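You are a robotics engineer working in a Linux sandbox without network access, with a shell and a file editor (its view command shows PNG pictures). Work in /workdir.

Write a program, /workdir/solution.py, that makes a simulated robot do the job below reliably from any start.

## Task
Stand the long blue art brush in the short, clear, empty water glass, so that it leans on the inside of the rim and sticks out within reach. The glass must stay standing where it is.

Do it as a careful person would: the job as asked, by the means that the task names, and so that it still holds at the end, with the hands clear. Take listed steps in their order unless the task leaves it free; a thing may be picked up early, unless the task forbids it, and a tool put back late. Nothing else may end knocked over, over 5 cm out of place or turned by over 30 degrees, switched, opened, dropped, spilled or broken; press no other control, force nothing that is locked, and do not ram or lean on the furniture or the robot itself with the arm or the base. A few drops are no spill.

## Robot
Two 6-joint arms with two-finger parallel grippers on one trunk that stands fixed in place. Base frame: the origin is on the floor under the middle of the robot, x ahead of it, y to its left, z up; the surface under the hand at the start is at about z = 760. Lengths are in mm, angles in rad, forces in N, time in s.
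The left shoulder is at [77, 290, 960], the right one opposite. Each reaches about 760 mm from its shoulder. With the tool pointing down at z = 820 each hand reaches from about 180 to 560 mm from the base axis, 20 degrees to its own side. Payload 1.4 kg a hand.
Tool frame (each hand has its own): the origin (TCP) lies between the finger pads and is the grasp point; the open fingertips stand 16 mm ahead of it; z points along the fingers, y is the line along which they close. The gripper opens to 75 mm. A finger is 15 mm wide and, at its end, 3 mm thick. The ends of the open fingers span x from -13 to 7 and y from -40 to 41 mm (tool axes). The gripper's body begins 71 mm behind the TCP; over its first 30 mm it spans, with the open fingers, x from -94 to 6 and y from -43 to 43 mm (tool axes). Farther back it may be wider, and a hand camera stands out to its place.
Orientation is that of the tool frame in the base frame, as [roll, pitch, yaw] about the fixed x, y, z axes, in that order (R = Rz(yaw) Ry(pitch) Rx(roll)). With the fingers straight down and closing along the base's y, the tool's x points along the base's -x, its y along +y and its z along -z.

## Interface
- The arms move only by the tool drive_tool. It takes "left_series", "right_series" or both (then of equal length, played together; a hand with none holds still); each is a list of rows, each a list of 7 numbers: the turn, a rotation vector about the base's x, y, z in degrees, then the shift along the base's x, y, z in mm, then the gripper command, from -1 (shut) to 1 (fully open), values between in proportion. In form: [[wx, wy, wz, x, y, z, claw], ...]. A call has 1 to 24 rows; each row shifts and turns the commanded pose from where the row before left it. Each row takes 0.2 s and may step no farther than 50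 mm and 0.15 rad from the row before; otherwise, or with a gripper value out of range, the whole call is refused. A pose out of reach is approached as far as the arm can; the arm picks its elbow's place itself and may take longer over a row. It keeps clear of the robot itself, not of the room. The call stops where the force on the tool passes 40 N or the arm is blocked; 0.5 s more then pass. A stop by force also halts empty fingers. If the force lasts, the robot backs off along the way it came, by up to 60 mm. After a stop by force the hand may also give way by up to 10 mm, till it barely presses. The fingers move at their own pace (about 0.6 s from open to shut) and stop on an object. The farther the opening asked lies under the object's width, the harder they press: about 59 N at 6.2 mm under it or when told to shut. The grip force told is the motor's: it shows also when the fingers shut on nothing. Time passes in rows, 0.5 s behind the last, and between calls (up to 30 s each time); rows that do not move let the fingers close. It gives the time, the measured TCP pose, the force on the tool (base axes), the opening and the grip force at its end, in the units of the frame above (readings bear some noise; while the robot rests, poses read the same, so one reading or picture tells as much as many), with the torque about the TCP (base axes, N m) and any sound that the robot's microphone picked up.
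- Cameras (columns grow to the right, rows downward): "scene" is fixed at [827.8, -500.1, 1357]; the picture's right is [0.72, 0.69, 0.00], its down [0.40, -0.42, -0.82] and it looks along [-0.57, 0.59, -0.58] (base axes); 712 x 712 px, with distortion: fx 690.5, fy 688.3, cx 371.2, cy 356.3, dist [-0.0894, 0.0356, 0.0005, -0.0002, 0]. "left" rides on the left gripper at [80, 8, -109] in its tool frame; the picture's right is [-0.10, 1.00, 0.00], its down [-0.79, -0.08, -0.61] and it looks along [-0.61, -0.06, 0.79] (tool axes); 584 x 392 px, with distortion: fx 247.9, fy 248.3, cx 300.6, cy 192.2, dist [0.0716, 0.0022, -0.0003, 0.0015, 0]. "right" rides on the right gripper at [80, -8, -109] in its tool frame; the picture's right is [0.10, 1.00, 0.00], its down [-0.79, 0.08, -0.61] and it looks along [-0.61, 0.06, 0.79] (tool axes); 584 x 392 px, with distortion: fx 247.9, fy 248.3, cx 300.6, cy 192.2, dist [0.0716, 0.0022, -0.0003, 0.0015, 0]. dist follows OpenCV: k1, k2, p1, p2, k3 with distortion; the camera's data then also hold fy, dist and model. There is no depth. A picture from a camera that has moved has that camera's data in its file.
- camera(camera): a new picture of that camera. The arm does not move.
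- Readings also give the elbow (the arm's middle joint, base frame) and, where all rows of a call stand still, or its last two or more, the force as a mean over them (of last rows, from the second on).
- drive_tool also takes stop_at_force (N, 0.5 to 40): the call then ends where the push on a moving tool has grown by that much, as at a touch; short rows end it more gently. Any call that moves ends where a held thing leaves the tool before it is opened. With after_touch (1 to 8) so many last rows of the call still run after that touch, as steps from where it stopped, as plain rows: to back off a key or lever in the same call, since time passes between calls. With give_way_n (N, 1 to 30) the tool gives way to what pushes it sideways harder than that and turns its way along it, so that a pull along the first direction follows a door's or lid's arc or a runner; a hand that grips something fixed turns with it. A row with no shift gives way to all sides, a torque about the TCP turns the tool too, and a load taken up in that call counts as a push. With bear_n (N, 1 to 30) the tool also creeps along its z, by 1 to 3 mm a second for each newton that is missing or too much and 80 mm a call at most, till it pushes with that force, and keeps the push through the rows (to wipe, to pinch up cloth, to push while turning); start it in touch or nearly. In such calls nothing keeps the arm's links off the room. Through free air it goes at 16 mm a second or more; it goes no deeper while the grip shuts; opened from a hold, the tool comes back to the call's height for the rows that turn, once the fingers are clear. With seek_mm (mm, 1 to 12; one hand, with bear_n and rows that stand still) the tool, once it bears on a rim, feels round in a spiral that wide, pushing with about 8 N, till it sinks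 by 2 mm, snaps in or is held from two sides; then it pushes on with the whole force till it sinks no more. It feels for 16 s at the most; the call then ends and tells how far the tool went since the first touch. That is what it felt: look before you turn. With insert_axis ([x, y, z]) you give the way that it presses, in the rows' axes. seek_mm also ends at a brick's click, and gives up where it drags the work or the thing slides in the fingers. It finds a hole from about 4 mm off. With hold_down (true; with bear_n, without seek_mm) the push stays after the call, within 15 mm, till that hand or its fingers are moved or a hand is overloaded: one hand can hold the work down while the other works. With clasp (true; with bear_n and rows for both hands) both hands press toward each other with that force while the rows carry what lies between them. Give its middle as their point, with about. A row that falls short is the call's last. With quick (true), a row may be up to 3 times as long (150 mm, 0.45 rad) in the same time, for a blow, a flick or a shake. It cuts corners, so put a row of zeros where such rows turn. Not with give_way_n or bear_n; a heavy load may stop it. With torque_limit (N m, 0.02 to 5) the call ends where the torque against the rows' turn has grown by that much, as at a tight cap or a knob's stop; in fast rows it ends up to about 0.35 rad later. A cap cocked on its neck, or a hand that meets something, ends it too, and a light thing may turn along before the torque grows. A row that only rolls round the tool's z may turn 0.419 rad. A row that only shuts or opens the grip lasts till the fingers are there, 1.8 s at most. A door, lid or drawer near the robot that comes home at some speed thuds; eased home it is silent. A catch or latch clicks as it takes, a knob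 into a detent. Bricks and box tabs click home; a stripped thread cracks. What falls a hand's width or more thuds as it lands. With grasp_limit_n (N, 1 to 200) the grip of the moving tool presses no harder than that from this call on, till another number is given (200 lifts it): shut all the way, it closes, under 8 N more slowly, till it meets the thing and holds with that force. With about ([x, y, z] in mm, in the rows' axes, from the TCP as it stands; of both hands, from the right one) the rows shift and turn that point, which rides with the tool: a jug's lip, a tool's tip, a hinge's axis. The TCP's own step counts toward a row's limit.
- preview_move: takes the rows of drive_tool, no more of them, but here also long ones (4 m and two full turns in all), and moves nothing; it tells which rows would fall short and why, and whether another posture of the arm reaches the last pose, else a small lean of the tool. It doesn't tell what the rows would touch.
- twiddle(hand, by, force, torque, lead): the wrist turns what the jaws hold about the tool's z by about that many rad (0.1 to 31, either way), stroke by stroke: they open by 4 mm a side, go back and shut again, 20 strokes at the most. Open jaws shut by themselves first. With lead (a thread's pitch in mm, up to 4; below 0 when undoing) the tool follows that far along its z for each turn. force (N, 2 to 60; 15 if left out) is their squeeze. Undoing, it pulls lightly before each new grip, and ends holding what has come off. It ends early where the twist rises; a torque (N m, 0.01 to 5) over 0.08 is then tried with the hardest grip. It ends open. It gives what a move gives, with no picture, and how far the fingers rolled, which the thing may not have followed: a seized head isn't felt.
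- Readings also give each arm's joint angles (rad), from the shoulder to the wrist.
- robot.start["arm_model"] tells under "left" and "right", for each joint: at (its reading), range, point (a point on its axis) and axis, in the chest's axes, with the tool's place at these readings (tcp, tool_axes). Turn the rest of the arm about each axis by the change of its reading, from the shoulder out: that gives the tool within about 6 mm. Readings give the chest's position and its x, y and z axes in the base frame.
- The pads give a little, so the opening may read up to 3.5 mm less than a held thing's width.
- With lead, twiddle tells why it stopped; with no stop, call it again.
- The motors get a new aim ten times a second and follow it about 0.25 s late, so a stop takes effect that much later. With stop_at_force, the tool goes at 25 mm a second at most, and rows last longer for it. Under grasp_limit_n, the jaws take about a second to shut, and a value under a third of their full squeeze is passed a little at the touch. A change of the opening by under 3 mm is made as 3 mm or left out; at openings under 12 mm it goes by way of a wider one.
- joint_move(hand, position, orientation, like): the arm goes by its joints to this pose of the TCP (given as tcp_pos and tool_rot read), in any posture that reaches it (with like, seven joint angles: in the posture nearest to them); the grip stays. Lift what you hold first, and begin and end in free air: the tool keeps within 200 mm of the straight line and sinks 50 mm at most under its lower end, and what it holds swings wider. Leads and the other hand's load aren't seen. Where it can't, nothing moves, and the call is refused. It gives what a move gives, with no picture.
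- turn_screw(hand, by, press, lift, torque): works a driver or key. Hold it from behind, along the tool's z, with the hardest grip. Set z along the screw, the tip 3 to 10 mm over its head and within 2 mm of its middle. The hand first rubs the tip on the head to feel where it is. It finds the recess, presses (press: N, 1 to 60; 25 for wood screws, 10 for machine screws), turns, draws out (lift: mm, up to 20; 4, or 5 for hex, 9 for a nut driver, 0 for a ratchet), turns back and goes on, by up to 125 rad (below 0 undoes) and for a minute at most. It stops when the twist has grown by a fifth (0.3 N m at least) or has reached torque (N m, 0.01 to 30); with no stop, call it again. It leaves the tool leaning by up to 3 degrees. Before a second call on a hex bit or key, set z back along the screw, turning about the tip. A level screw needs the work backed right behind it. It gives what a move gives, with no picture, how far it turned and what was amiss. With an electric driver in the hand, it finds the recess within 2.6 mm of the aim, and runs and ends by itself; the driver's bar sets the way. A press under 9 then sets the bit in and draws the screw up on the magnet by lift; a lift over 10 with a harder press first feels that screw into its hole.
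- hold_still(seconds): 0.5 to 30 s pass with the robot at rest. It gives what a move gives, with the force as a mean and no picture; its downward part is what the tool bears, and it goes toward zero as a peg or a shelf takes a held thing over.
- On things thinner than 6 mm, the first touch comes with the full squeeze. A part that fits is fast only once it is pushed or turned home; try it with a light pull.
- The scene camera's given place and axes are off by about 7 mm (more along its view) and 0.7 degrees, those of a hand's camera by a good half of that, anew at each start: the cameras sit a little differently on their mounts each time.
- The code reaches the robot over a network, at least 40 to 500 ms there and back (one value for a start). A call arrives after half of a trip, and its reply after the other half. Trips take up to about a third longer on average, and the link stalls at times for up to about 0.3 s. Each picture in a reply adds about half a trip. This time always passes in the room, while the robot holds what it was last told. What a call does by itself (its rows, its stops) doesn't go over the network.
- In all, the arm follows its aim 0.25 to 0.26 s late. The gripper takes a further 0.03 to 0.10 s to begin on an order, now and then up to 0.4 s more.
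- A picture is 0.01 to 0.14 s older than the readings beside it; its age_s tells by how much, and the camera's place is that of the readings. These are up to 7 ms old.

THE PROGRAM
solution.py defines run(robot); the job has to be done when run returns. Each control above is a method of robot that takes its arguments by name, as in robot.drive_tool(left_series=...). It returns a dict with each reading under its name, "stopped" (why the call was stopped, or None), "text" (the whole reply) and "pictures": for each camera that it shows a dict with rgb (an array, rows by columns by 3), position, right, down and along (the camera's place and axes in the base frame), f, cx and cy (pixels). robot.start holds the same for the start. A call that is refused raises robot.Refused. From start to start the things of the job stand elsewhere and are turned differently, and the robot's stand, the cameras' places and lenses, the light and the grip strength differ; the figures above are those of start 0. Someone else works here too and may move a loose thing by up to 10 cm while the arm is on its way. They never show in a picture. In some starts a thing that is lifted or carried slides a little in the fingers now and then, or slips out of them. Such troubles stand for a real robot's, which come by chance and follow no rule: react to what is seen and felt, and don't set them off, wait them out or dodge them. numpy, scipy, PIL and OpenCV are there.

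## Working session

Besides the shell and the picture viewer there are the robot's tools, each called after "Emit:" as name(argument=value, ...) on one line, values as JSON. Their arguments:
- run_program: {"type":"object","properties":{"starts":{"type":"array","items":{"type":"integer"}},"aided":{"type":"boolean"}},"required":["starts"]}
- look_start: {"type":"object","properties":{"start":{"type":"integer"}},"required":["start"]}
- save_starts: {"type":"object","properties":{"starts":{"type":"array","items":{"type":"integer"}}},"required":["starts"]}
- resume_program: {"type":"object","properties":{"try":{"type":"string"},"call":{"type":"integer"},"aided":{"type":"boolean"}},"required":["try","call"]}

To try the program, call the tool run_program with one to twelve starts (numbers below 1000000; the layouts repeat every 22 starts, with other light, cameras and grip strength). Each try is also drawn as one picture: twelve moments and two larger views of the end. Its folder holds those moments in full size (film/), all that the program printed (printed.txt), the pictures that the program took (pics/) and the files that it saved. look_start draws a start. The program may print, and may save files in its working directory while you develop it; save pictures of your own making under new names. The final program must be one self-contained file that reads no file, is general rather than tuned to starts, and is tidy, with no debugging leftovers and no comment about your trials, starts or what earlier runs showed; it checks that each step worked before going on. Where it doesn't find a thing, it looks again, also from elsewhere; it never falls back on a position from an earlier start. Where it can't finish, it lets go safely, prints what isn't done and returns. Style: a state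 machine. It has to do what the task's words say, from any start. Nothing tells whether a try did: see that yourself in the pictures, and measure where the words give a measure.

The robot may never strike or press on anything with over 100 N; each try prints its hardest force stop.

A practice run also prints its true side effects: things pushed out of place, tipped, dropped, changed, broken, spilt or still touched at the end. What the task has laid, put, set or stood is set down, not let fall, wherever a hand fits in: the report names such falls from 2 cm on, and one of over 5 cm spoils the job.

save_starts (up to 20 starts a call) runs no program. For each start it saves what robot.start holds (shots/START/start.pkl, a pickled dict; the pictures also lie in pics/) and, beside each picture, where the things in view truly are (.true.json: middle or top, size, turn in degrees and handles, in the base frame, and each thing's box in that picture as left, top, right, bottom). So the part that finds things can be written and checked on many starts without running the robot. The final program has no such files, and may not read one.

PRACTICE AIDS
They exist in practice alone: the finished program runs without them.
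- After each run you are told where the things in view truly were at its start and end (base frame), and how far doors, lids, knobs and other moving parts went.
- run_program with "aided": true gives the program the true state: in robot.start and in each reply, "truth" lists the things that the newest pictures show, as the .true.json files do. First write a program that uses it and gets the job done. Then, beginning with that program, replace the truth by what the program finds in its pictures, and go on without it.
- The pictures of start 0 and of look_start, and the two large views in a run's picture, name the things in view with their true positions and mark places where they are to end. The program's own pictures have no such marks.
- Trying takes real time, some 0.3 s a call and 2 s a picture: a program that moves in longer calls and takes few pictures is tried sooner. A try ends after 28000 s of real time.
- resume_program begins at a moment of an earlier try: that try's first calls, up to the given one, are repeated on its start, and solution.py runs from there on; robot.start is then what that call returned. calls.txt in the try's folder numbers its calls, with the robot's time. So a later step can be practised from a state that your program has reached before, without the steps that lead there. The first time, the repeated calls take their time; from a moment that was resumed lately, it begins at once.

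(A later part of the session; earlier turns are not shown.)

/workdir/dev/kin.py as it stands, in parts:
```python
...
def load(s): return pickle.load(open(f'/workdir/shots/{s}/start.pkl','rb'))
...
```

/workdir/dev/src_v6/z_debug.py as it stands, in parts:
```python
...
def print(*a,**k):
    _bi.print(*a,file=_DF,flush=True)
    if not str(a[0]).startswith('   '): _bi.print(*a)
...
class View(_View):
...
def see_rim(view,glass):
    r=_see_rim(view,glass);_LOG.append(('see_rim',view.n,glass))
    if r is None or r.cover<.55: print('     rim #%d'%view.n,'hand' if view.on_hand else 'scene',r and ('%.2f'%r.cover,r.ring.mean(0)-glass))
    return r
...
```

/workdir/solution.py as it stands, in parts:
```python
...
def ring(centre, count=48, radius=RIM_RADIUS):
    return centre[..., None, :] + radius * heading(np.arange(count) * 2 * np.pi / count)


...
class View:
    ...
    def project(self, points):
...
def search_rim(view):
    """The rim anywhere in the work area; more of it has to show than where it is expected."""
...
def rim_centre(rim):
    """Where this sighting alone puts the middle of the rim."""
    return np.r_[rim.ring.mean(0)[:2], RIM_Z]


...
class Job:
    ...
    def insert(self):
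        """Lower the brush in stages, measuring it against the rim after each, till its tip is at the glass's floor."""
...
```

```bash
cd /workdir; sed -n 300,580p src/f_job.py; cat runs/024_start301/calls.txt | head -60
```

```text
            self.rig.grip(self.arm, 0.0)
        if self.holding():
            return self.back_out
        if self.held is None:
            return self.survey if self.arm is None else self.step_back
        at_glass = self.tip_over_glass()
        self.held = None
        if not at_glass:
            self.rig.grip(self.arm, PINCH_OPENING)
        return self.setback("the brush is not in the fingers", self.release if at_glass else self.step_back)

    def give_up(self):
        """Lay the brush back if it is still held, and say what is not done."""
        for _ in range(3):
            if self.holding():
                with suppress(Halted):
                    self.lift_out()
                    self.lay_down()
                    self.step_back()
        print(f"Not done: the brush is not known to stand in the glass; {self.trouble}.")
        return None

    # -- moves

    def travel(self, arm, goal, opening=None):
        """Take a hand to the goal, clear of the glass, the brush and the other arm."""
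        rig = self.rig
        obstacles, load = [rig.spheres(rig.other(arm))], np.zeros((1, 4))
        if self.held and arm is self.arm:
            load = swing_spheres(self.held, self.grasp)
        elif self.held:
            obstacles.append(carried(rig.pose(self.arm), swing_spheres(self.held, self.grasp)))
        if self.may_stand and self.glass is not None:
            obstacles.append(standing_zone(self.glass))
        path = route(arm, rig.aim[arm], goal, self.glass, np.concatenate(obstacles), load)
        if path is None:
            raise Halted("no free way leads there")
        rig.follow(arm, path, pace=24.0 if self.held else 32.0, opening=opening)
        rig.reckon_anew(arm)

    def touch_down(self, target):
        """Go down to the target and on till the table stops the hand, so that it rests there lightly."""
        self.rig.nudge(self.arm, shifted(target, -3.0 * UP), pace=5.0)
        self.feel_for_table(target.p[2] - 10.0)
        self.rig.ease(self.arm, 9.0)

    def feel_for_table(self, lowest):
        """Lower the aim in small steps till the hand no longer follows it, or has passed that height."""
        rig, arm = self.rig, self.arm
        for _ in range(8):
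            height = rig.pose(arm).p[2]
            if rig.trail(arm) > 22.0:
                break
            rig.follow(arm, shifted(rig.aim[arm], -5.0 * UP), pace=5.0)
            if (height - rig.pose(arm).p[2] < 1.5 and rig.trail(arm) > 13.0) or height < lowest:
                break

    def narrow_down(self, opening):
        """A rolled hand rests on one fingertip, which rises as it closes: narrow the fingers and sink after it."""
        self.rig.grip(self.arm, opening, rows=2)
        self.feel_for_table(self.rig.pose(self.arm).p[2] - 10.0)

    def bring_tip(self, depth):
        """Shift the hand till the tip is on its line into the glass at this depth; True if something bears it first."""
        rig, arm = self.rig, self.arm
        for _ in range(3):
            pose = rig.pose(arm)
            target = insertion_pose(pose.R, self.held, self.grasp, self.glass, depth)
            lacking = target.p - pose.p
            if norm(lacking[:2]) < 4.0 and -3.5 < lacking[2] < 7.0:
                break
            rig.nudge(arm, target, pace=8.0)
            if lacking[2] < -3.5 and pose.p[2] - rig.pose(arm).p[2] < 1.2 and rig.trail(arm) > 12.0:
                return True
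        return False

    def lift_out(self):
        pose = self.rig.pose(self.arm)
        rise = fitting(to_base(pose, self.held), self.grasp, self.glass).depth - APPROACH_DEPTH
        if self.tip_over_glass() and rise > 0.0:
            self.rig.follow(self.arm, shifted(self.rig.aim[self.arm], rise * UP), pace=10.0)

    def lay_down(self):
        """Lay the held brush where it was taken from, and let go."""
        self.travel(self.arm, hover_pose(self.arm, self.picked_at))
        self.touch_down(self.picked_at)
        self.held = None
        self.rig.grip(self.arm, PINCH_OPENING, rows=3)

    def clear_off(self, arm):
        """Unless the hand is well clear of the glass and what stands in it, shift it the way that gains most room."""
        start = self.rig.aim[arm]
        azimuth, elevation, length = grid(np.radians(np.arange(0, 360, 20)), np.radians((0, 25, 50, 75)), (50.0, 90.0))
        ways = (heading(azimuth) * np.cos(elevation)[:, None] + UP * np.sin(elevation)[:, None]) * length[:, None]
        steps = start.p + ways[:, None] * np.linspace(0.0, 1.0, 5)[:, None]
        poses = Pose(steps, np.broadcast_to(start.R, (*steps.shape, 3)))
        spheres = arm.spheres(poses, self.rig.width(arm))
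        room = np.minimum(spheres_gap(spheres, standing_zone(self.glass)), glass_gap(spheres, self.glass))
        free = np.minimum.reduce([spheres_gap(spheres, self.rig.spheres(self.rig.other(arm))),
                                  trunk_gap(spheres[..., :HAND_SPHERES, :]), 600.0 * arm.slack(poses)])[:, 1:]
        merit = np.where((free.min(1) > 15.0) & (room.min(1) > room[:, 0] - 1.0), room.mean(1), -np.inf)
        if room[0, 0] < 70.0 and np.isfinite(merit.max()):
            self.rig.follow(arm, shifted(start, ways[merit.argmax()]), pace=18.0)

    # -- the free hand's camera

    def choose_lookouts(self, held, other_poses):
        """Rank the places for the free hand that are clear of the holding arm here, at the glass and at other_poses."""
        rig, arm = self.rig, self.arm
        over, *_ = poses = [insertion_pose(self.insertion_turn, held, self.grasp, self.glass, depth)
                            for depth in (APPROACH_DEPTH, GLASS_DEPTH)]
        obstacles = [arm.spheres(pose, PINCH_OPENING) for pose in (*poses, *other_poses, rig.pose(arm))]
        obstacles += [standing_zone(self.glass), carried(over, swing_spheres(held, self.grasp))]
        sights = [(arm.spheres(pose, 9.0), points)
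                  for pose, points in sight_points(self.insertion_turn, held, self.grasp, self.glass)]
        self.lookouts = plan_lookouts(self.watcher, rig.mount(self.watcher), self.glass, np.concatenate(obstacles),
                                      sights, rig.look())

    def drop_lookout(self):
        self.lookouts = [each for each in self.lookouts if norm(each.p - self.lookouts[0].p) > 90.0]

    def go_to_lookout(self):
        """Move the free hand to the best lookout that it can get to; False if there is none."""
        while self.lookouts:
            with suppress(Halted):
                if norm(self.lookouts[0].p - self.rig.aim[self.watcher].p) > 1.0:
                    self.travel(self.watcher, self.lookouts[0], 0.0)
                return True
            self.drop_lookout()
        return False

    def other_lookouts(self):
        """Views of the glass from the next few lookouts."""
        for _ in range(3):
            self.drop_lookout()
            if self.go_to_lookout():
                yield self.rig.look(self.watcher)

    def closing_views(self):
        """Views of the glass once both hands are empty: as they stand, then with each hand as the watcher in turn."""
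        rig = self.rig
        yield rig.look()
        yield rig.look(self.watcher)
        for _ in rig.arms:
            self.arm = self.watcher
            parked = rig.spheres(self.arm)
            self.lookouts = plan_lookouts(self.watcher, rig.mount(self.watcher), self.glass,
                                          np.concatenate([parked, standing_zone(self.glass)]),
                                          [(parked, ring(self.glass, 6))], rig.look())
            if self.go_to_lookout():
                yield rig.look(self.watcher)
            yield from self.other_lookouts()

    # -- looking

    def vantages(self):
        """Views of the table: first without moving, then with the hands drawn aside, then from over it."""
        rig = self.rig
        yield rig.look()
        for arm in rig.arms:
            yield rig.look(arm)
        for (x, y), arm in product(OVERLOOKS, rig.arms):
            pose = overlook_pose(arm, x, y)
            if self.may_stand and self.glass is not None:
                if spheres_gap(arm.spheres(pose, PINCH_OPENING), standing_zone(self.glass)) < 30.0:
                    continue
            with suppress(Halted):
                self.travel(arm, pose, PINCH_OPENING)
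            yield rig.look()
            yield rig.look(arm)

    def holding(self):
        return self.held is not None and 1.2 < self.rig.width(self.arm) < 13.0

    def tip_over_glass(self):
        tip = lower_end(to_base(self.rig.pose(self.arm), self.held), self.grasp)[0]
        return norm((tip - self.glass)[:2]) < 2 * GLASS_RADIUS

    def may_be_standing(self, view, handle):
        """Whether a brush that seems to lie may be the one that was left in the glass."""
        return self.may_stand and (self.glass is None or abs(handle.normal @ (self.glass - view.origin)) < 45.0)

    def last_rim(self, view):
        last = self.rims.get(view.on_hand)
        return last if last and norm(last.eye - view.origin) < 0.5 else None

    def rim_in(self, view, anywhere=False):
        """The rim as this view shows it; a fuller sighting from the same place holds while the rim is still there."""
        last = self.last_rim(view)
        rim = None if self.glass is None else see_rim(view, self.glass)
        if last and score_rings(view, last.ring[None])[0] > 0.25:
            if rim is None or rim.cover <= (last.cover if norm(rim_shift(last, rim)) < 8.0 else min(last.cover, 0.55)):
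                return last
        if anywhere and (rim is None or rim.cover < 0.55):
            rim = max(filter(None, (rim, search_rim(view))), key=lambda each: each.cover, default=None)
        if rim:
            self.rims[view.on_hand] = rim
        return rim

    def glass_moved(self, *views):
        """Whether the first of these views that shows the glass has it elsewhere; its new place is then noted."""
        for view in views:
            last, rim = self.last_rim(view), self.rim_in(view, anywhere=True)
            if rim:
                shift = rim_shift(last, rim) if last else rim_centre(rim) - self.glass
                if norm(shift) < (12.0 if last else 55.0):
                    return False
                print("  the glass has moved")
                self.glass, self.rims = self.glass + shift, {view.on_hand: rim}
                return True
        return False

    def find_lying_brush(self, views, band):
        """Refine where the brush lies as the hand reads it. Gives the fit, if the first view shows it within band."""
        sightings = [Sighting(view, see_brush(view, self.brush, band, 50.0), self.last_rim(view)) for view in views]
        if sightings[0].handle is None:
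            return None
        fit = Fit(sightings, self.brush, self.glass, Doubt(band / 2, 0.1, 20.0))
        brush = fit.brush_as_read(0)
        ends = np.array([0.0, BRUSH_LENGTH])
        if fit.misfit > 6.0 or norm(along(brush, ends) - along(self.brush, ends)).max() > band + 15.0:
            return None
        self.brush = brush
        return fit

    def sighting(self, view, rim, guess, band, slack):
        """The brush near the guess, with the rim. An end of the handle isn't trusted in the glass or at the fingers."""
        handle = see_brush(view, guess, band, slack)
        if handle is None:
            return None
        marks = {end for end in handle.marks if along(guess, end)[2] > rim.ring[:, 2].mean()
                 and not (self.held and abs(end - pinch_place(self.grasp)) < 35.0)}
        return Sighting(view, handle._replace(marks=marks), rim)

    def sightings(self, view, guesses, slack):
        """The different brushes that this view shows near the guesses, the clearest first."""
        rim = self.rim_in(view)
        if rim is None:
            return []
        offset = rim.ring.mean(0) - self.glass
        seen = (self.sighting(view, rim, Brush(guess.butt + offset, guess.axis), 30.0, slack) for guess in guesses)
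        found = []
        for each in sorted(filter(None, seen), key=lambda each: -each.handle.strength):
            if all(abs(each.handle.normal @ other.handle.normal) < 0.998 for other in found):
                found.append(each)
        return found[:3]

    def measure(self, views, guesses, doubt):
        """Fit the upright brush and the glass to two of the views, taking no more of these than it needs.

        A first fit finds the line of the brush; along that line its ends are then looked for.
        """
        anchor, earlier = pinch_place(self.grasp), []
        for view in views:
            latest = self.sightings(view, guesses, 0.0)
            for pair in product(earlier, latest):
                line = agreeing_fit(pair, guesses[0], self.glass, doubt, anchor)
                if line is None:
                    continue
                pair = [self.sighting(each.view, each.rim, line.brush_as_read(index), 9.0, 40.0) or each
                        for index, each in enumerate(pair)]
                fit = agreeing_fit(pair, guesses[0], self.glass, doubt, anchor)
                if fit and any(each.handle.marks for each in fit.sightings):
                    return fit
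            earlier += latest
        return None

    def track(self, guess):
        """Follow the brush from where it was last measured; one view will do if the other doesn't show it."""
        views = (self.rig.look(self.watcher), self.rig.look())
        seen = [sighting for view in views for sighting in self.sightings(view, [guess], 20.0)]
        return agreeing_fit(seen, guess, self.glass, Doubt(4.0, 0.08, 2.0), pinch_place(self.grasp)) if seen else None


def run(robot):
    Job(robot).run()
1 0.1 s camera
2 1.8 s camera
3 6.0 s drive_tool
4 6.2 s camera
5 6.6 s camera
6 11.8 s drive_tool
7 12.0 s camera
8 12.4 s camera
9 14.8 s drive_tool
10 15.0 s camera
11 16.4 s drive_tool
12 17.5 s drive_tool
13 19.2 s drive_tool
14 20.5 s drive_tool
15 21.6 s drive_tool
16 21.8 s camera
17 24.6 s drive_tool
18 27.0 s drive_tool
19 27.2 s camera
20 34.0 s drive_tool
21 36.5 s drive_tool
22 36.7 s camera
23 37.1 s camera
24 43.9 s drive_tool
25 45.4 s drive_tool
26 49.5 s drive_tool
27 50.8 s drive_tool
28 52.0 s drive_tool
29 53.9 s drive_tool
30 55.6 s drive_tool
31 55.8 s camera
32 56.6 s camera
33 57.6 s camera
34 60.7 s drive_tool
35 64.0 s drive_tool
36 64.2 s camera
37 65.1 s camera
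38 65.5 s camera
39 67.2 s drive_tool
40 67.5 s camera
41 67.9 s camera
42 69.7 s drive_tool
43 69.9 s camera
44 70.4 s camera
45 73.2 s drive_tool
46 73.4 s camera
47 74.5 s camera
48 76.3 s drive_tool
49 78.9 s drive_tool
50 79.1 s camera
51 80.0 s camera
52 80.4 s camera
53 82.1 s drive_tool
54 82.3 s camera
55 82.7 s camera
56 84.5 s drive_tool
57 84.7 s camera
58 85.1 s camera
59 87.9 s drive_tool
60 88.1 s camera
```

View /workdir/runs/024_start301/pics/026_scene.png

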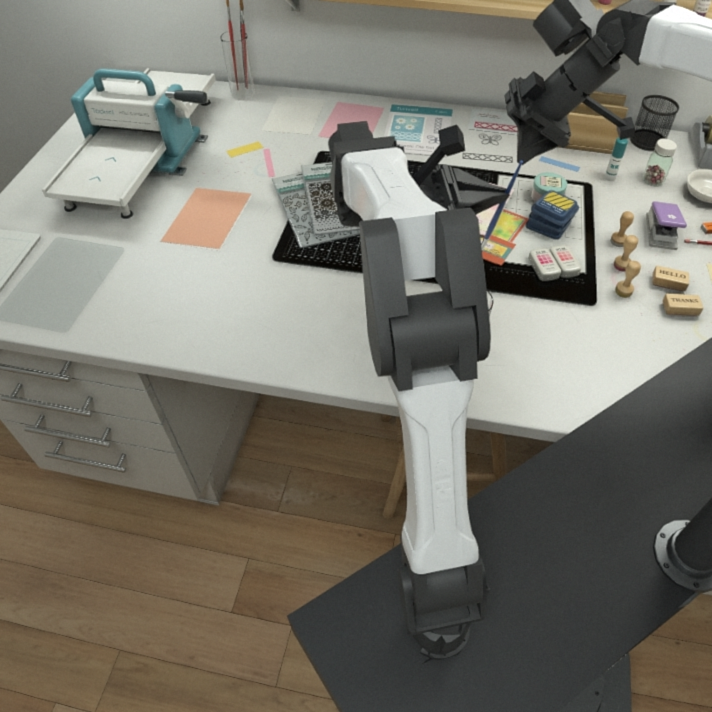

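View /workdir/runs/024_start301/pics/027_right.png

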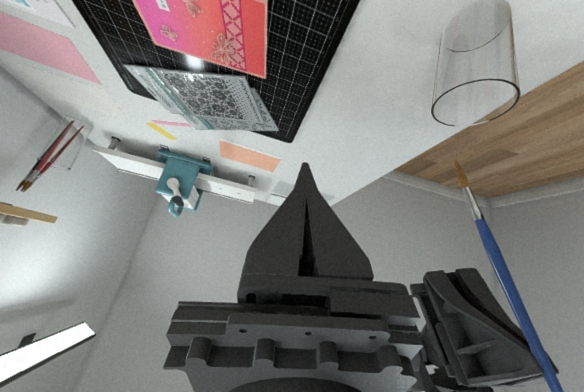

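```bash
cd /workdir; cat dev/replay.py | head -60; cat src/z_debug.py; cat > /tmp/t301.py <<'EOF'
import sys, json, numpy as np
sys.path.insert(0,'/workdir')
import solution as S
from PIL import Image
def pic(p):
    d=json.load(open(p+'.json')); d['rgb']=np.array(Image.open(p+'.png').convert('RGB')); return d
import glob
for f in sorted(glob.glob('/workdir/runs/024_start301/pics/*scene.png'))[:12]:
    v=S.View(pic(f[:-4]), np.array([[0,0,-1000,1.]]))
    r=S.search_rim(v)
    r2=S.see_rim(v,np.array([422,-37,870.]))
    print(f[-14:], None if r is None else (S.rim_centre(r).round(), round(r.cover,2), v.project(r.ring.mean(0)).round()), None if r2 is None else (S.rim_centre(r2).round(), round(r2.cover,2)))
EOF
python3 /tmp/t301.py
```

```text
import sys,glob,json,pickle;sys.path.insert(0,'/workdir/dev')
from PIL import Image
from montage import mont
exec(''.join(open(f'/workdir/src/{n}.py').read() for n in('a_head','b_vision','c_arm','d_plan','e_rig','f_job')))
np.set_printoptions(precision=1,suppress=True,linewidth=190)
class Run:
    def __init__(s,d):
        d=str(d).split(':');s.d=glob.glob(f'/workdir/runs/{int(d[0]):03d}_start'+(d[1] if len(d)>1 else '*'))[0];s.log=pickle.load(open(s.d+'/log.pkl','rb'))
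        files=[f for f in sorted(glob.glob(s.d+'/pics/*.png')) if '/000_' not in f]
        s.views={e[1]:(e,f) for e,f in zip([e for e in s.log if e[0]=='view'],files)}
    def view(s,n):
        e,f=s.views[n];pic=dict(e[2]);pic['rgb']=np.array(Image.open(f).convert('RGB'))
        v=View(pic,e[3],e[4]);v.rgb=pic['rgb'];v.truth=e[5];v.n=n;return v
    def calls(s,kind,n): return [e[2:] for e in s.log if e[0]==kind and e[1]==n]
def draw(v,pts,col,im,k,r=1):
    for p in v.project(np.asarray(pts,float).reshape(-1,3)): cv2.circle(im,tuple(np.rint((p+.5)*k-.5).astype(int)),r,col,-1)
def picture(R,n,k=2,crop=None):
    v=R.view(n);im=cv2.resize(v.rgb,None,fx=k,fy=k,interpolation=cv2.INTER_CUBIC)
    for (g,) in R.calls('see_rim',n)[-1:]:
        r=see_rim(v,g)
        if r: draw(v,r.ring,(255,0,0),im,k)
    for g,a,kw in R.calls('see_brush',n)[:1]:
        g=Brush(*g);draw(v,along(g,np.arange(0,226,15.)),(255,255,0),im,k)
        b=see_brush(v,g,*a,**kw)
        if b:
            for pl,m in zip(HANDLE_ENDS,b.ends): draw(v,v.origin+100*m,(0,255,0) if pl in b.marks else (255,128,0),im,k,3)
    if crop:
        c=v.project(np.array(crop,float));h=330
        im=cv2.getRectSubPix(im,(2*h,2*h),tuple(map(float,np.clip(c*k,h,v.size*k-h))))
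    cv2.putText(im,str(n),(5,25),0,.8,(255,0,255),2)
    return im
if __name__=='__main__':
    R=Run(sys.argv[1]);Image.fromarray(mont([picture(R,int(n),float(sys.argv[2])) for n in sys.argv[3:]],2)).save('/workdir/dev/a.png')


# ---- dev hook
import pickle as _pk
np.set_printoptions(precision=1,suppress=True,linewidth=200)
import builtins as _bi
_DF=open('debug.txt','w')
def print(*a,**k):
    _bi.print(*a,file=_DF,flush=True)
    if not str(a[0]).startswith('   '): _bi.print(*a)
_LOG=[];_TR={};_N=[0]
def _truth():
    b=_TR.get('art brush');g=_TR.get('brush water glass')
    return b,g
class _Spy:
    def __init__(s,r): s._r=r;s.start=r.start;s.Refused=r.Refused;s._note(r.start)
    def _note(s,rep):
        for t in rep.get('truth') or []: _TR[t['name']]=t
    def __getattr__(s,n):
        f=getattr(s._r,n)
        def g(**k):
            rep=f(**k);s._note(rep);_N[0]+=1
            if n=='drive_tool':
                h='left' if 'left_series' in k else 'right'
                J=_JOB[0];arm=J.rig.arms[h=='right']
                print('   #%d %s rows %d t %.1f'%(_N[0],h,len(k[h+'_series']),rep['clock']),'p',np.array(rep[h+'_tcp_pos']),'lag',np.array(rep[h+'_tcp_pos'])-J.rig.aim[arm].p,'tw %.3f'%norm(rotvec_between(J.rig.aim[arm].R,Rotation.from_euler('xyz',rep[h+'_tool_rot']).as_matrix())),'st %.0f'%arm.joints(J.rig.aim[arm])[1],'F',rep[h+'_wrist_force'],'w',rep[h+'_gripper_width'],rep['stopped'] or '',[l for l in rep['text'].split('\n') if 'sound' in l or 'short' in l] or '')
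            if n=='camera' and _N[0]<3: print('     keys',list(rep))
            return rep
        return g
_JOB=[None]
_View=View
class View(_View):
    def __init__(s,pic,sph,tcp=None):
        _View.__init__(s,pic,sph,tcp);s.n=_N[0]
        _LOG.append(('view',s.n,{k:v for k,v in pic.items() if k!='rgb'},sph,tcp,dict(_TR)))
_see_brush=see_brush
def see_brush(view,guess,*a,**k):
    r=_see_brush(view,guess,*a,**k)
    _LOG.append(('see_brush',view.n,tuple(guess),a,k))
    return r
_see_rim=see_rim
def see_rim(view,glass):
    r=_see_rim(view,glass);_LOG.append(('see_rim',view.n,glass))
    if r is None or r.cover<.55: print('     rim #%d'%view.n,'hand' if view.on_hand else 'scene',r and ('%.2f'%r.cover,r.ring.mean(0)-glass))
    return r
_Fit=Fit
class Fit(_Fit):
    def __init__(s,*a,**k):
        _Fit.__init__(s,*a,**k)
        c=along(s.brush,112.5)
        print('     seen',[('#%d'%v.n,'hand' if v.on_hand else 'scene',h and ([int(x) for x in h.span],list(h.marks),int(h.strength)),r and round(float(r.cover),2)) for v,h,r in s.sightings])
        print('     FIT mis %.1f'%s.misfit,'mid',c,'d',c-along(s.guess,112.5),'dang %.1f'%np.degrees(angle_between(s.brush.axis,s.guess.axis)),'glass',s.glass[:2],'corr',[(np.degrees(Rotation.from_matrix(R).as_rotvec()),t) for R,t in s.corrections])
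        b,g=_truth()
        if not s.lying:
            bd=_JOB[0].grasp;J=_JOB[0];P=J.rig.pose(J.arm)
            print('       depth/astray/tip/rim',np.array(fitting(s.brush,bd,s.glass)),'pinch in tool',along(to_tool(P,s.brush),pinch_place(bd)),'axis',100*to_tool(P,s.brush).axis,'lean %.1f az %.0f'%(np.degrees(np.arccos(abs(s.brush.axis[2]))),np.degrees(np.arctan2(s.brush.axis[1],s.brush.axis[0]))))
        if b and g:
            print('       TRUE',b['centre'],b['yaw'],b['tilt'],b['size'],b['foot_top_z'],g['centre'][:2],'rel err',(c-s.glass*(1,1,0))-(np.array(b['centre'])-np.array(g['centre'])*(1,1,0)))
_plan_job=plan_job
def plan_job(*a,**k):
    r=_plan_job(*a,**k)
    if r: print('     PLAN',r[0].side,r[1]._replace(pitch=round(np.degrees(r[1].pitch)),roll=round(np.degrees(r[1].roll))))
    return r
_plan_slide=plan_slide
def plan_slide(*a,**k):
    r=_plan_slide(*a,**k)
    if r: print('     SLIDE',r[0].side,r[1]._replace(pitch=round(np.degrees(r[1].pitch)),skew=round(np.degrees(r[1].skew)),roll=round(np.degrees(r[1].roll))))
    return r
def run(robot):
    for n in ('scene','left','right'):
        if n not in robot.start.setdefault('pictures',{}): robot.start['pictures'].update(robot.camera(camera=n)['pictures'])
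    J=Job(_Spy(robot));_JOB[0]=J
    try: J.run()
    finally: _pk.dump(_LOG,open('log.pkl','wb'))
/000_scene.png (array([421., -43., 870.]), np.float64(0.64), array([469., 300.])) (array([419., -43., 870.]), np.float64(0.64))
/001_scene.png (array([421., -44., 870.]), np.float64(0.62), array([469., 300.])) (array([420., -43., 870.]), np.float64(0.66))
/002_scene.png (array([421., -43., 870.]), np.float64(0.66), array([469., 300.])) (array([419., -43., 870.]), np.float64(0.66))
/005_scene.png (array([421., -43., 870.]), np.float64(0.64), array([469., 300.])) (array([420., -43., 870.]), np.float64(0.67))
/009_scene.png (array([ 524., -329.,  870.]), np.float64(0.52), array([555., 204.])) None
/022_scene.png (array([ 524., -329.,  870.]), np.float64(0.5), array([555., 204.])) (array([416., -49., 870.]), np.float64(0.5))
/026_scene.png (array([ 659., -259.,  870.]), np.float64(0.53), array([478., 179.])) None
/038_scene.png (array([ 524., -329.,  870.]), np.float64(0.5), array([555., 204.])) (array([420., -46., 870.]), np.float64(0.56))
/040_scene.png (array([ 524., -329.,  870.]), np.float64(0.53), array([555., 204.])) (array([416., -47., 870.]), np.float64(0.45))
/044_scene.png (array([419., -45., 870.]), np.float64(0.5), array([471., 300.])) (array([420., -43., 870.]), np.float64(0.52))
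/048_scene.png (array([755., -24., 870.]), np.float64(0.53), array([345., 195.])) (array([420., -43., 870.]), np.float64(0.52))
/051_scene.png (array([755., -24., 870.]), np.float64(0.59), array([345., 195.])) (array([420., -44., 870.]), np.float64(0.55))
```

```bash
cd /workdir; cat src/c_arm.py src/d_plan.py
```

```text
# --------------------------------------------------------------------- arm

FULL_OPENING = 75.0
POST_FRONT = 50.0
PLATE_FRONT, PLATE_TOP = 195.0, 900.0


@lru_cache
def hand_spheres(opening):
    """Spheres (x, y, z, radius) in the tool frame that cover the fingers, the gripper and the camera."""
    fingers = []
    for z, radius, back in ((12, 4, -7), (4, 4.5, -14), (-6, 6, -22), (-18, 8, -34), (-32, 10.5, -50), (-48, 13, -82)):
        for x in np.linspace(6 - radius, back, 2 + int((6 - radius - back) / (1.5 * radius))):
            fingers += [(x, side * (opening / 2 + radius - 0.5), z, radius) for side in (-1, 1)]
    body = [(x, y, -82, 22) for x in (-14, -44, -76) for y in (-34, 0, 34)]
    wrist = [(-44, 0, -110, 34), (-44, 0, -140, 34), (-44, 0, -170, 36)]
    camera = [(15, 0, -124, 10), (35, 0, -122, 10), (55, 0, -121, 10), (88, 0, -119, 22)]
    return np.array(fingers + body + wrist + camera, float)


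HAND_SPHERES = len(hand_spheres(0.0))
FINGER_SPHERES = HAND_SPHERES - 16
GRIPPER_SPHERES = FINGER_SPHERES + 9


class Arm:
    """Kinematics of one arm: a turret, three parallel joints, then wrist yaw and roll."""

    TURRET_TO_SHOULDER = 20.0
    UPPER_ARM = 264.0
    FOREARM = np.hypot(245.0, 60.0)
    FOREARM_KINK = np.arctan2(60.0, 245.0)
    WRIST_LINK = 74.0
    WRIST_IN_TOOL = np.array([-44.0, 0.0, -166.3])

    def __init__(self, side, start):
        model = start["arm_model"][side]
        self.side = side
        self.sign = 1.0 if side == "left" else -1.0
        self.turret = np.array(start["chest position"]) + (*model["point"][0][:2], 0.0)
        self.low, self.high = np.delete(np.array(model["range"]), 2, 0).T

    def joints(self, pose):
        """The joint angles for poses (..., ), and by how much the arm could still stretch there."""
        wrist = pose.p + pose.R @ self.WRIST_IN_TOOL - self.turret
        x, z = pose.R[..., 0], pose.R[..., 2]
        azimuth = np.arctan2(wrist[..., 1], wrist[..., 0])
        outward, sideways = heading(azimuth), heading(azimuth + np.pi / 2)
        pitch = np.pi / 2 - np.arctan2(np.sum(z * outward, -1), -z[..., 2])
        yaw = np.arcsin(np.clip(np.sum(z * sideways, -1), -1.0, 1.0))
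        under = -outward * np.sin(pitch)[..., None] - UP * np.cos(pitch)[..., None]
        roll = np.arctan2(np.sum(x * np.cross(z, under), -1), np.sum(x * under, -1))
        out = norm(wrist[..., :2]) - self.TURRET_TO_SHOULDER - self.WRIST_LINK * np.cos(pitch)
        rise = wrist[..., 2] + self.WRIST_LINK * np.sin(pitch)
        a, b, c = self.UPPER_ARM, self.FOREARM, np.hypot(out, rise)
        shoulder = np.pi / 2 - np.arctan2(rise, out) - np.arccos(np.clip((a * a + c * c - b * b) / (2 * a * c), -1, 1))
        elbow = np.pi + self.FOREARM_KINK - np.arccos(np.clip((a * a + b * b - c * c) / (2 * a * b), -1, 1))
        q = [-self.sign * azimuth, shoulder, elbow, pitch - shoulder - elbow + np.pi / 2,
             np.pi / 2 + self.sign * yaw, -self.sign * roll]
        return np.stack(q, -1), a + b - c

    def links(self, q):
        """Shoulder, elbow, wrist pitch and wrist yaw points, the wrist yaw axis and the tool's pose."""
        azimuth = -self.sign * q[..., 0]
        outward, sideways = heading(azimuth), heading(azimuth + np.pi / 2)

        def sloping(dip):
            return outward * np.cos(dip)[..., None] - UP * np.sin(dip)[..., None]

        forearm_dip = q[..., 1] + q[..., 2] - np.pi / 2
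        pitch = forearm_dip + q[..., 3]
        shoulder = self.turret + self.TURRET_TO_SHOULDER * outward
        elbow = shoulder + self.UPPER_ARM * sloping(q[..., 1] - np.pi / 2)
        knuckle = elbow + self.FOREARM * sloping(forearm_dip - self.FOREARM_KINK)
        wrist = knuckle + self.WRIST_LINK * sloping(pitch)
        yaw, roll = (self.sign * (q[..., 4] - np.pi / 2))[..., None], (-self.sign * q[..., 5])[..., None]
        z = sloping(pitch) * np.cos(yaw) + sideways * np.sin(yaw)
        under = sloping(pitch + np.pi / 2)
        x = under * np.cos(roll) + np.cross(z, under) * np.sin(roll)
        R = np.stack([x, np.cross(z, x), z], -1)
        return shoulder, elbow, knuckle, wrist, -under, Pose(wrist - R @ self.WRIST_IN_TOOL, R)

    def pose(self, q):
        return self.links(q)[-1]

    def slack(self, pose):
        """Room left to the nearest limit, in rad; 100 mm of stretch count as 1 rad."""
        q, stretch = self.joints(pose)
        return np.minimum(np.minimum(q - self.low, self.high - q).min(-1), stretch / 100.0)

    def drawn_in(self, pose, spare):
        """The poses, drawn in toward the shoulder where the arm would have less than spare left to stretch."""
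        inward = unit((self.turret - pose.p - pose.R @ self.WRIST_IN_TOOL) * (1, 1, 0))
        return shifted(pose, inward * np.clip(spare - self.joints(pose)[1], 0.0, 25.0)[..., None])

    def spheres(self, pose, opening):
        """Spheres that cover the hand, then the arm, at these poses."""
        shoulder, elbow, knuckle, wrist, yaw_axis, _ = self.links(self.joints(pose)[0])
        parts = [(wrist + 45 * yaw_axis, 36), (wrist + 75 * yaw_axis, 36), (knuckle + 35 * yaw_axis, 36)]
        parts += [(knuckle + share * (elbow - knuckle), 44) for share in np.linspace(0, 1, 6)]
        parts += [(elbow + share * (shoulder - elbow), 44) for share in (0.25, 0.5, 0.75, 1.0)]
        links = np.stack([np.insert(centre, 3, radius, -1) for centre, radius in parts], -2)
        return np.concatenate([carried(pose, hand_spheres(opening)), links], -2)


def glass_gap(spheres, glass):
    """How far the spheres (..., n, 4) stay from the glass, taken as a solid cylinder."""
    beside = norm(spheres[..., :2] - glass[:2]) - GLASS_RADIUS
    above = spheres[..., 2] - RIM_Z
    outside = np.hypot(np.maximum(beside, 0), np.maximum(above, 0)) + np.minimum(np.maximum(beside, above), 0)
    return (outside - spheres[..., 3]).min(-1)


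def table_gap(spheres):
    return (spheres[..., 2] - spheres[..., 3]).min(-1) - TABLE_Z


def trunk_gap(spheres):
    """How far the spheres stay from the plate that bears the arms, and ahead of the post on it."""
    x, _, z, radius = np.moveaxis(spheres, -1, 0)
    return (np.minimum(np.maximum(x - PLATE_FRONT, z - PLATE_TOP), x - POST_FRONT) - radius).min(-1)


def spheres_gap(spheres, others):
    a, b = spheres[..., :3], others[:, :3]
    square = np.sum(a * a, -1)[..., None] - 2 * a @ b.T + np.sum(b * b, -1)
    return (np.sqrt(np.maximum(square, 0.0)) - spheres[..., None, 3] - others[:, 3]).min((-1, -2))


def carried(pose, spheres):
    """Spheres given in the tool frame, at these poses."""
    centres = pose.p[..., None, :] + spheres[:, :3] @ np.swapaxes(pose.R, -1, -2)
    return np.concatenate([centres, np.broadcast_to(spheres[:, 3:], (*centres.shape[:-1], 1))], -1)


def brush_spheres(brush, count=12, radius=BRUSH_RADIUS):
    return np.c_[along(brush, np.linspace(0.0, BRUSH_LENGTH, count)), np.full(count, radius)]


def standing_zone(glass):
    """Spheres that cover a brush standing in the glass, to whichever side it leans."""
    return np.c_[ring(glass + 70.0 * UP, 6, 50.0), np.full(6, 50.0)]


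def shifted(pose, shift):
    return Pose(pose.p + shift, pose.R)


def toward(pose, other, length, angle):
    """The pose, moved toward the other one by no more than this length and angle."""
    twist = limited(rotvec_between(pose.R, other.R), angle)
    return Pose(pose.p + limited(other.p - pose.p, length), turn(twist) @ pose.R)


def pick(poses, index):
    return Pose(poses.p[index], poses.R[index])


def to_tool(pose, brush):
    return Brush((brush.butt - pose.p) @ pose.R, brush.axis @ pose.R)


def to_base(pose, held):
    return Brush(pose.p + pose.R @ held.butt, pose.R @ held.axis)


def shortfall(value, wanted):
    """0 where the value is as wanted or more, rising to 1 where it is 0."""
    return np.maximum(1 - value / wanted, 0.0) ** 2


# ---------------------------------------------------------------- planning

PINCH_OPENING = 34.0
RELEASE_OPENING = 60.0
FINGERTIPS = np.array([0.0, 0.0, 11.5])
HOVER_HEIGHT = 60.0
SURE_ROLL = np.radians(19.0)
EASY_REACH = 560.0
SLIDE_LENGTH = 60.0
GLASS_DEPTH = RIM_Z - GLASS_FLOOR_Z
APPROACH_DEPTH = -62.0
LEAN = np.radians(13.0)
SWINGS = np.radians((0.0, 18.0, 36.0, 54.0, 72.0, 90.0))
OVERLOOKS = ((270.0, 330.0), (290.0, 150.0), (370.0, 260.0))

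Grasp = namedtuple("Grasp", "bristles_down reach camera_down pitch skew roll")
Grasp.__doc__ = """Which end goes into the glass, how far from that end the fingers pinch, whether the hand's
camera is on the side of that end, and how the hand tilts along the brush (pitch) and about it (roll).
A hand that stands askew to the brush (skew) reaches farther; it only slides the brush and doesn't lift it."""
PINCHES = tuple(product((False, True), (146.0, 156.0, 166.0, 184.0), (False, True),
                        np.radians((-15, 0, 10, 20, 30, 40)), (0.0,)))
SLIDES = tuple(product((False,), (130.0,), (False, True), np.radians((-15, 30, 40)), np.radians((-38, -25, 25, 38))))


def lower_end(brush, grasp):
    """The end that goes into the glass, and the direction from there up the brush."""
    if grasp.bristles_down:
        return brush.butt + BRUSH_LENGTH * brush.axis, -brush.axis
    return brush.butt, brush.axis


def pinch_place(grasp):
    """How far from the free end of the handle the fingers pinch."""
    return BRUSH_LENGTH - grasp.reach if grasp.bristles_down else grasp.reach


def grasp_pose(brush, grasp):
    """The tool's pose for this grasp; its roll may be an array."""
    tip, up = lower_end(brush, grasp)
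    x = turn(grasp.skew * UP) @ unit((-up if grasp.camera_down else up) * (1, 1, 0))
    rolled = turn(np.multiply.outer(grasp.roll, x)) @ np.stack([x, np.cross(-UP, x), -UP], 1)
    return Pose(tip + grasp.reach * up - rolled @ FINGERTIPS, rolled @ turn((0.0, -grasp.pitch, 0.0)))


def straddle_opening(grasp):
    return PINCH_OPENING + 18.0 * abs(grasp.skew)


def straddle_pose(brush, grasp, height):
    """The pose with the open fingers that far above the table, which a rolled hand meets early with one of them."""
    pose = grasp_pose(brush, grasp)
    return shifted(pose, height * UP - (straddle_opening(grasp) / 2 + 3.0) * abs(np.tan(grasp.roll)) * pose.R[:, 2])


def hover_pose(arm, pose):
    """Above the pose and back along the fingers, where the hand's camera has the brush in view."""
    return arm.drawn_in(shifted(pose, HOVER_HEIGHT * (0.45 * UP - 0.7 * pose.R[..., 2])), 14.0)


def swung(held, grasp, angle):
    """The held brush after its lower end has swung that far about the pinch, away from the hand."""
    axis = turn((0.0, -angle if grasp.camera_down else angle, 0.0)) @ held.axis
    return Brush(along(held, pinch_place(grasp)) - pinch_place(grasp) * axis, axis)


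def seated(held, grasp):
    """The held brush, moved to pass through the fingertips."""
    return Brush(FINGERTIPS - pinch_place(grasp) * held.axis, held.axis)


def swing_spheres(held, grasp):
    """Spheres in the tool frame over all the places that the brush takes if its weight swings it in the fingers."""
    return np.concatenate([brush_spheres(swung(held, grasp, angle), 5, 8.0) for angle in SWINGS])


def tip_offset(up, depth):
    """From the glass's axis to the tip, so that the part of the brush in the glass has most room all round."""
    slope = up * (1, 1, 0) / up[..., 2:]
    return -slope * np.clip(depth, 0.0, GLASS_DEPTH) * 0.47


def insertion_pose(R, held, grasp, glass, depth):
    """The tool's pose, turned as R, with the held brush's tip that far below the rim."""
    tip, up = lower_end(held, grasp)
    return Pose(glass + tip_offset(R @ up, depth) - depth * UP - R @ tip, R)


def standing_turns(held, grasp, step):
    """Orientations of the tool that stand the held brush up, and how much each is disliked.

    A lean toward one finger is liked: the opening finger then lowers the brush
    onto the rim. A slant between the fingers is not, since the brush may swing out of it.
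    """
    up = lower_end(held, grasp)[1]
    side = unit(np.array([0.0, 1.0, 0.0]) - up * up[1])
    azimuth, lean, slant = grid(np.arange(0, 2 * np.pi, step), np.radians((-19, -13, -7, 0, 7, 13, 19)),
                                np.radians((-12, -6, 0, 6, 12)))
    level = heading(azimuth)
    ahead = np.cross(UP, level)
    frames = np.stack([np.broadcast_to(UP, level.shape), level, ahead], 2)
    R = turn(lean[:, None] * ahead + slant[:, None] * level) @ frames @ np.stack([up, side, np.cross(up, side)])
    return R, 0.5 * ((np.abs(lean) - LEAN) / 0.15) ** 2 + 0.5 * (slant / 0.11) ** 2


def sight_points(R, held, grasp, glass):
    """The poses over the glass and in it, each with the points of brush and rim that the cameras need to see."""
    tip, up = lower_end(held, grasp)
    stretch = tip + np.outer((60.0, 80.0, 100.0) if grasp.bristles_down else (0.0, 40.0, 80.0), up)
    sights = []
    for depth in (APPROACH_DEPTH / 2, GLASS_DEPTH):
        pose = insertion_pose(R, held, grasp, glass, depth)
        points = pose.p[..., None, :] + stretch @ np.swapaxes(R, -1, -2)
        sights.append((pose, np.concatenate([points, np.broadcast_to(ring(glass, 6), (*R.shape[:-2], 6, 3))], -2)))
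    return sights


def insertion_costs(arm, R, held, grasp, glass, eyes):
    """The cost of inserting with each of these orientations; infinite where that can't be done."""
    approach, final = (insertion_pose(R, held, grasp, glass, depth) for depth in (APPROACH_DEPTH, GLASS_DEPTH))
    slack = np.minimum.reduce([arm.slack(pose) for pose in (approach, final, shifted(final, -30.0 * R[..., 2]))])
    costs = np.full(len(R), np.inf)
    able = np.flatnonzero(slack > 0.05)
    spheres = arm.spheres(pick(final, able), RELEASE_OPENING)
    room, height, behind = glass_gap(spheres, glass), table_gap(spheres), trunk_gap(spheres[:, :HAND_SPHERES])
    cost = 4 * shortfall(slack[able], 0.3) + 8 * shortfall(room, 32.0) + 4 * shortfall(height, 85.0)
    cost += 2 * shortfall(behind, 80.0)
    for pose, points in sight_points(R[able], held, grasp, glass):
        for eye in eyes:
            cost += 1.5 * np.mean(sight_gap(eye, points, arm.spheres(pose, 9.0)) < 10.0, -1)
    costs[able] = np.where((room > 10.0) & (height > 32.0) & (behind > 20.0), cost, np.inf)
    return costs


def plan_insertion(arm, held, grasp, glass, eyes, near=None):
    """The best orientation to insert with, and its cost; near is an orientation to keep close to."""
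    R, dislike = standing_turns(held, grasp, np.radians(10.0 if near is None else 5.0))
    if near is not None:
        dislike += 3 * norm(rotvec_between(near, R))
    costs = insertion_costs(arm, R, held, grasp, glass, eyes) + dislike
    return R[costs.argmin()], costs.min()


def route(arm, start, goal, glass, obstacles, load=np.zeros((1, 4))):
    """Poses from start to goal, bowed in the joints so as to keep clear of everything; None if that fails.

    obstacles are spheres in the room, load are spheres in the tool frame.
    While the glass is unknown (None), the path keeps above the height of its rim.
    """
    wanted = np.array([90.0, 30.0, 100.0, 70.0, 60.0, 45.0])
    needed = np.array([35.0, 0.0, 45.0, 20.0, 15.0, 6.0])
    weights = np.array([1.0, 0.3, 1.0, 1.0, 0.5, 1.0]) / 40.0
    first, last = arm.joints(start)[0], arm.joints(goal)[0]
    share, waves = np.linspace(0.0, 1.0, 33)[:, None], np.arange(1, 5)

    def joints(bows):
        return first + share * (last - first) + np.sin(np.pi * share * waves) @ bows.reshape(-1, 6)

    def gaps(bows):
        q = joints(bows)
        path = arm.pose(q)
        own, cargo = arm.spheres(path, PINCH_OPENING), carried(path, load)
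        both = np.concatenate([cargo, own], 1)
        return np.stack([table_gap(own), table_gap(cargo),
                         table_gap(both) + TABLE_Z - RIM_Z if glass is None else glass_gap(both, glass),
                         spheres_gap(both, obstacles), trunk_gap(both[:, :len(load) + HAND_SPHERES]),
                         300.0 * np.minimum(q - arm.low, arm.high - q).min(1)], 1)

    def errors(bows):
        return np.r_[(np.maximum(wanted - gaps(bows), 0.0) * weights).ravel(), 4.0 * bows * np.repeat(waves, 6)]

    for shoulder_lift in (0.0, 0.3, 0.6):
        bows = np.zeros(6 * len(waves))
        bows[1] = -shoulder_lift
        bows += least_squares(lambda change: errors(bows + change), 0.0 * bows, ftol=0.005, max_nfev=20).x
        found = gaps(bows)
        if np.all(found.min(0) > np.minimum(found[[0, -1]].min(0), needed) - 4.0):
            return arm.pose(joints(bows))
    return None


def grasp_options(arm, brush, glass, ways):
    """For each of these ways to grasp, the roll that costs least, as (cost, grasp)."""
    rolls = np.radians(np.arange(-36.0, 36.1, 2.0))
    for way in ways:
        grasp = Grasp(*way, rolls)
        pose = grasp_pose(brush, grasp)
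        hover = hover_pose(arm, pose)
        slack = np.minimum(arm.slack(pose), arm.slack(hover))
        if slack.max() < 0.06:
            continue
        spheres = arm.spheres(pose, PINCH_OPENING)
        room = np.minimum(glass_gap(spheres, glass), glass_gap(arm.spheres(hover, PINCH_OPENING), glass))
        height = np.minimum(table_gap(spheres[:, FINGER_SPHERES:]), trunk_gap(spheres[:, :HAND_SPHERES]))
        cost = (4 * shortfall(slack, 0.22) + 4 * shortfall(arm.joints(pose)[1], 55.0) + 8 * shortfall(room, 60.0)
                + 3 * shortfall(height, 45.0) + (rolls / 0.2) ** 2 + ((grasp.pitch - 0.15) / 0.45) ** 2
                + ((grasp.reach - 156.0) / 20.0) ** 2 + 2.5 * grasp.bristles_down)
        cost[(slack < 0.06) | (room < 18.0) | (height < 15.0)] = np.inf
        if np.isfinite(cost.min()):
            yield cost.min(), grasp._replace(roll=rolls[cost.argmin()])


def plan_job(arms, brush, glass, eye, tried):
    """The arm, grasp and orientation at the glass that serve the pick and the insertion best, or None.

    tried counts how often each arm has already used each way to pinch.
    """
    options = sorted(((cost + 0.7 * tried[arm, grasp[:-1]], arm, grasp) for arm in arms
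                      for cost, grasp in grasp_options(arm, brush, glass, PINCHES)), key=lambda option: option[0])
    plans, best = [], np.inf
    for cost, arm, grasp in options:
        if cost > best + 0.5:
            break
        R, insertion_cost = plan_insertion(arm, to_tool(grasp_pose(brush, grasp), brush), grasp, glass, [eye])
        if np.isfinite(insertion_cost):
            plans.append((cost + insertion_cost, arm, grasp, R))
            best = min(best, cost + insertion_cost)
    for _, arm, grasp, R in sorted(plans, key=lambda plan: plan[0])[:8]:
        pose = grasp_pose(brush, grasp)
        held = to_tool(pose, brush)
        other_shoulder = np.r_[arm.turret * (1, -1, 1), 60.0][None]
        if route(arm, hover_pose(arm, pose), insertion_pose(R, held, grasp, glass, APPROACH_DEPTH), glass,
                 other_shoulder, swing_spheres(held, grasp)):
            return arm, grasp, R
    return None


def slide_shift(brush):
    return -SLIDE_LENGTH * unit(along(brush, BRUSH_LENGTH / 2) * (1, 1, 0))


def plan_slide(arms, brush, glass):
    """The arm and grasp that slide a brush from the edge of reach toward the robot, clear of the glass, or None."""
    shift = slide_shift(brush)
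    distance = min(norm((along(brush, BRUSH_LENGTH / 2) - arm.turret)[:2]) for arm in arms)
    if distance < EASY_REACH or glass_gap(brush_spheres(Brush(brush.butt + shift, brush.axis)), glass) < 25.0:
        return None
    options = [(cost, arm, grasp) for arm in arms for cost, grasp in grasp_options(arm, brush, glass, SLIDES)
               if glass_gap(arm.spheres(shifted(grasp_pose(brush, grasp), shift), PINCH_OPENING), glass) > 25.0]
    return min(options, key=lambda option: option[0])[1:] if options else None


def backdrop_darkness(scene, eyes, glass):
    """How dark the table is (0 to 1) where it lies behind the rim for each of these eyes, going by the scene view."""
    lines = ring(glass, 12) - eyes[:, None]
    behind = eyes[:, None] + lines * (TABLE_Z - eyes[:, None, 2:]) / lines[..., 2:]
    darkness = np.percentile(scene.grey, 85) - scene.sample(scene.grey, scene.project(behind))
    return np.where(scene.shows(behind), np.clip(darkness - 0.3, 0.0, 1.0), 0.3).mean(-1)


def plan_lookouts(arm, mount, glass, obstacles, sights, scene):
    """Poses from which this arm's camera sees the insertion past its own fingers, best first.

    mount is the camera's pose in the tool frame, obstacles are spheres to keep
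    clear of, and sights are pairs of spheres and the points to be seen past them.
    """
    azimuth, elevation, distance, aside = grid(
        np.radians(np.arange(0.0, 360.0, 12.0)), np.radians((28, 38, 48, 58)), (240.0, 280.0, 330.0, 390.0, 460.0),
        np.radians((-34.0, -26.0, 26.0, 34.0)))
    back = heading(azimuth) * np.cos(elevation)[:, None] + UP * np.sin(elevation)[:, None]
    eye = glass + distance[:, None] * back
    level = heading(azimuth - np.pi / 2)
    in_camera = unit(np.stack([np.tan(aside), np.full_like(aside, -0.3), np.ones_like(aside)], 1))
    right = unit(np.cross((0.0, 1.0, 0.0), in_camera))
    R = (np.stack([-back, level, np.cross(-back, level)], 2)
         @ np.stack([in_camera, right, np.cross(in_camera, right)], 1) @ mount.R.T)
    poses = Pose(eye - R @ mount.p, R)
    slack = arm.slack(poses)
    able = np.flatnonzero(slack > 0.1)
    if not able.size:
        return []
    poses, eye = pick(poses, able), eye[able]
    spheres = arm.spheres(poses, 0.0)
    room, behind = spheres_gap(spheres, obstacles), trunk_gap(spheres[:, :HAND_SPHERES])
    crossing = np.sin(angle_between((eye - glass) * (1, 1, 0), (scene.origin - glass) * (1, 1, 0)))
    cost = (2 * shortfall(slack[able], 0.3) + 6 * shortfall(room, 90.0) + 2 * shortfall(behind, 85.0)
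            + 2 * (1 - crossing) ** 2 + distance[able] / 150.0 + ((elevation[able] - 0.66) / 0.3) ** 2
            + 2.5 * backdrop_darkness(scene, eye, glass))
    for hiding, points in sights:
        cost += 3 * np.mean(sight_gap(eye, points, hiding) < 10.0, -1)
        cost += 3 * np.mean(sight_gap(scene.origin, points, spheres) < 25.0, -1)
    cost[(room < 35.0) | (table_gap(spheres) < 140.0) | (behind < 25.0)] = np.inf
    return [pick(poses, index) for index in np.argsort(cost) if np.isfinite(cost[index])]


def overlook_pose(arm, x, y):
    """Fingers down, high over the table on this arm's side, with the camera turned to the table's middle."""
    p = np.array([x, arm.sign * y, TABLE_Z + 250.0])
    behind = unit((p - (650.0, 0.0, 0.0)) * (1, 1, 0))
    return Pose(p, np.stack([behind, np.cross(-UP, behind), -UP], 1))
```

```bash
cd /workdir; cat dev/kin.py | head -40; ls shots | tr '\n' ' '; echo; ls runs | wc -l; ls runs/*/pics/*scene.png | wc -l; nproc; python3 - <<'EOF'
import json,glob
for s in (0,22,15,37):
    f=glob.glob(f'/workdir/shots/{s}/pics/*scene*.true.json') or glob.glob(f'/workdir/shots/{s}/*scene*.true.json')
    if f:
        t=json.load(open(f[0]))
        t=t if isinstance(t,list) else t.get('things',t)
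        print(s,[ (x['name'],x.get('centre')) for x in t if 'glass' in x['name'] or 'art brush' in x['name']])
EOF
```

```text
import pickle,json,numpy as np
from scipy.spatial.transform import Rotation as Rot
LO=np.array([-2.58309,-1.53589,0.03491,-1.53589,0.03491,-2.05949]);HI=np.array([3.01942,2.05949,3.05433,1.53589,3.10669,2.05949])
def ik(hand,p,R):
    s=1 if hand=='left' else -1
    p=np.atleast_2d(p);R=R.reshape(-1,3,3)
    x,z=R[:,:,0],R[:,:,2]
    w=p-44*x-166.3*z-np.array([60,300*s,960])
    az=np.arctan2(w[:,1],w[:,0]);r=np.hypot(w[:,0],w[:,1])
    er=np.stack([np.cos(az),np.sin(az),0*az],1);n=np.stack([-np.sin(az),np.cos(az),0*az],1)
    zr=(z*er).sum(1);zn=(z*n).sum(1)
    pitch=np.arctan2(-z[:,2],zr); pitch=np.where(pitch<-np.pi/2,pitch+2*np.pi,pitch)
    yaw=np.arcsin(np.clip(zn,-1,1))
    a=r-20-74*np.cos(pitch);b=w[:,2]+74*np.sin(pitch)
    d=np.hypot(a,b);L1,L2=264,np.hypot(245,60)
    c1=np.clip((L1**2+d**2-L2**2)/(2*L1*d),-1,1);c2=np.clip((L1**2+L2**2-d**2)/(2*L1*L2),-1,1)
    q1=np.pi/2-np.arctan2(b,a)-np.arccos(c1)
    q3=np.pi-np.arccos(c2)+np.arctan2(60,245)
    q4=pitch-(q1+q3-np.pi/2)
    up=er*np.sin(pitch)[:,None]+np.array([0,0,1.])*np.cos(pitch)[:,None]
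    x0=-up;y0=np.cross(z,x0)
    roll=np.arctan2((x*y0).sum(1),(x*x0).sum(1))
    q=np.stack([-s*az,q1,q3,q4,np.pi/2+s*yaw,-s*roll],1)
    return q,L1+L2-d
def truth(s):
    T={}
    for c in ['scene','left','right']:
        for t in json.load(open(f'/workdir/shots/{s}/pics/000_{c}.true.json'))['things']: T[t['name']]=t
    return T
def load(s): return pickle.load(open(f'/workdir/shots/{s}/start.pkl','rb'))
if __name__=='__main__':
    np.set_printoptions(precision=2,suppress=True,linewidth=170)
    st=load(0)
    for h in('left','right'):
        print(ik(h,np.array(st[h+'_tcp_pos'])-0,Rot.from_euler('xyz',st[h+'_tool_rot']).as_matrix()),st[h+'_joint angles'])
    for s in range(22):
        T=truth(s);b=T['art brush'];c=np.array(b['centre']);y=np.radians(b['yaw']);u=np.array([np.cos(y),np.sin(y),0])
        out=f'{s:2d} '
        for down in('handle','bristle'):
          for case in 'BA':
0 1 10 11 12 13 14 15 16 17 18 19 2 20 21 22 23 24 25 26 27 28 29 3 30 31 32 33 34 35 36 37 38 39 4 5 6 7 8 9 
121
2273
2
0 [('art brush', [565.0, 149.0, 765.0]), ('brush water glass', [344.0, -184.0, 815.0])]
22 [('art brush', [565.0, 149.0, 765.0]), ('brush water glass', [344.0, -185.0, 815.0])]
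15 [('art brush', [532.0, 144.0, 765.0]), ('brush water glass', [422.0, -37.0, 815.0])]
37 [('art brush', [532.0, 144.0, 765.0]), ('brush water glass', [422.0, -37.0, 815.0])]
```

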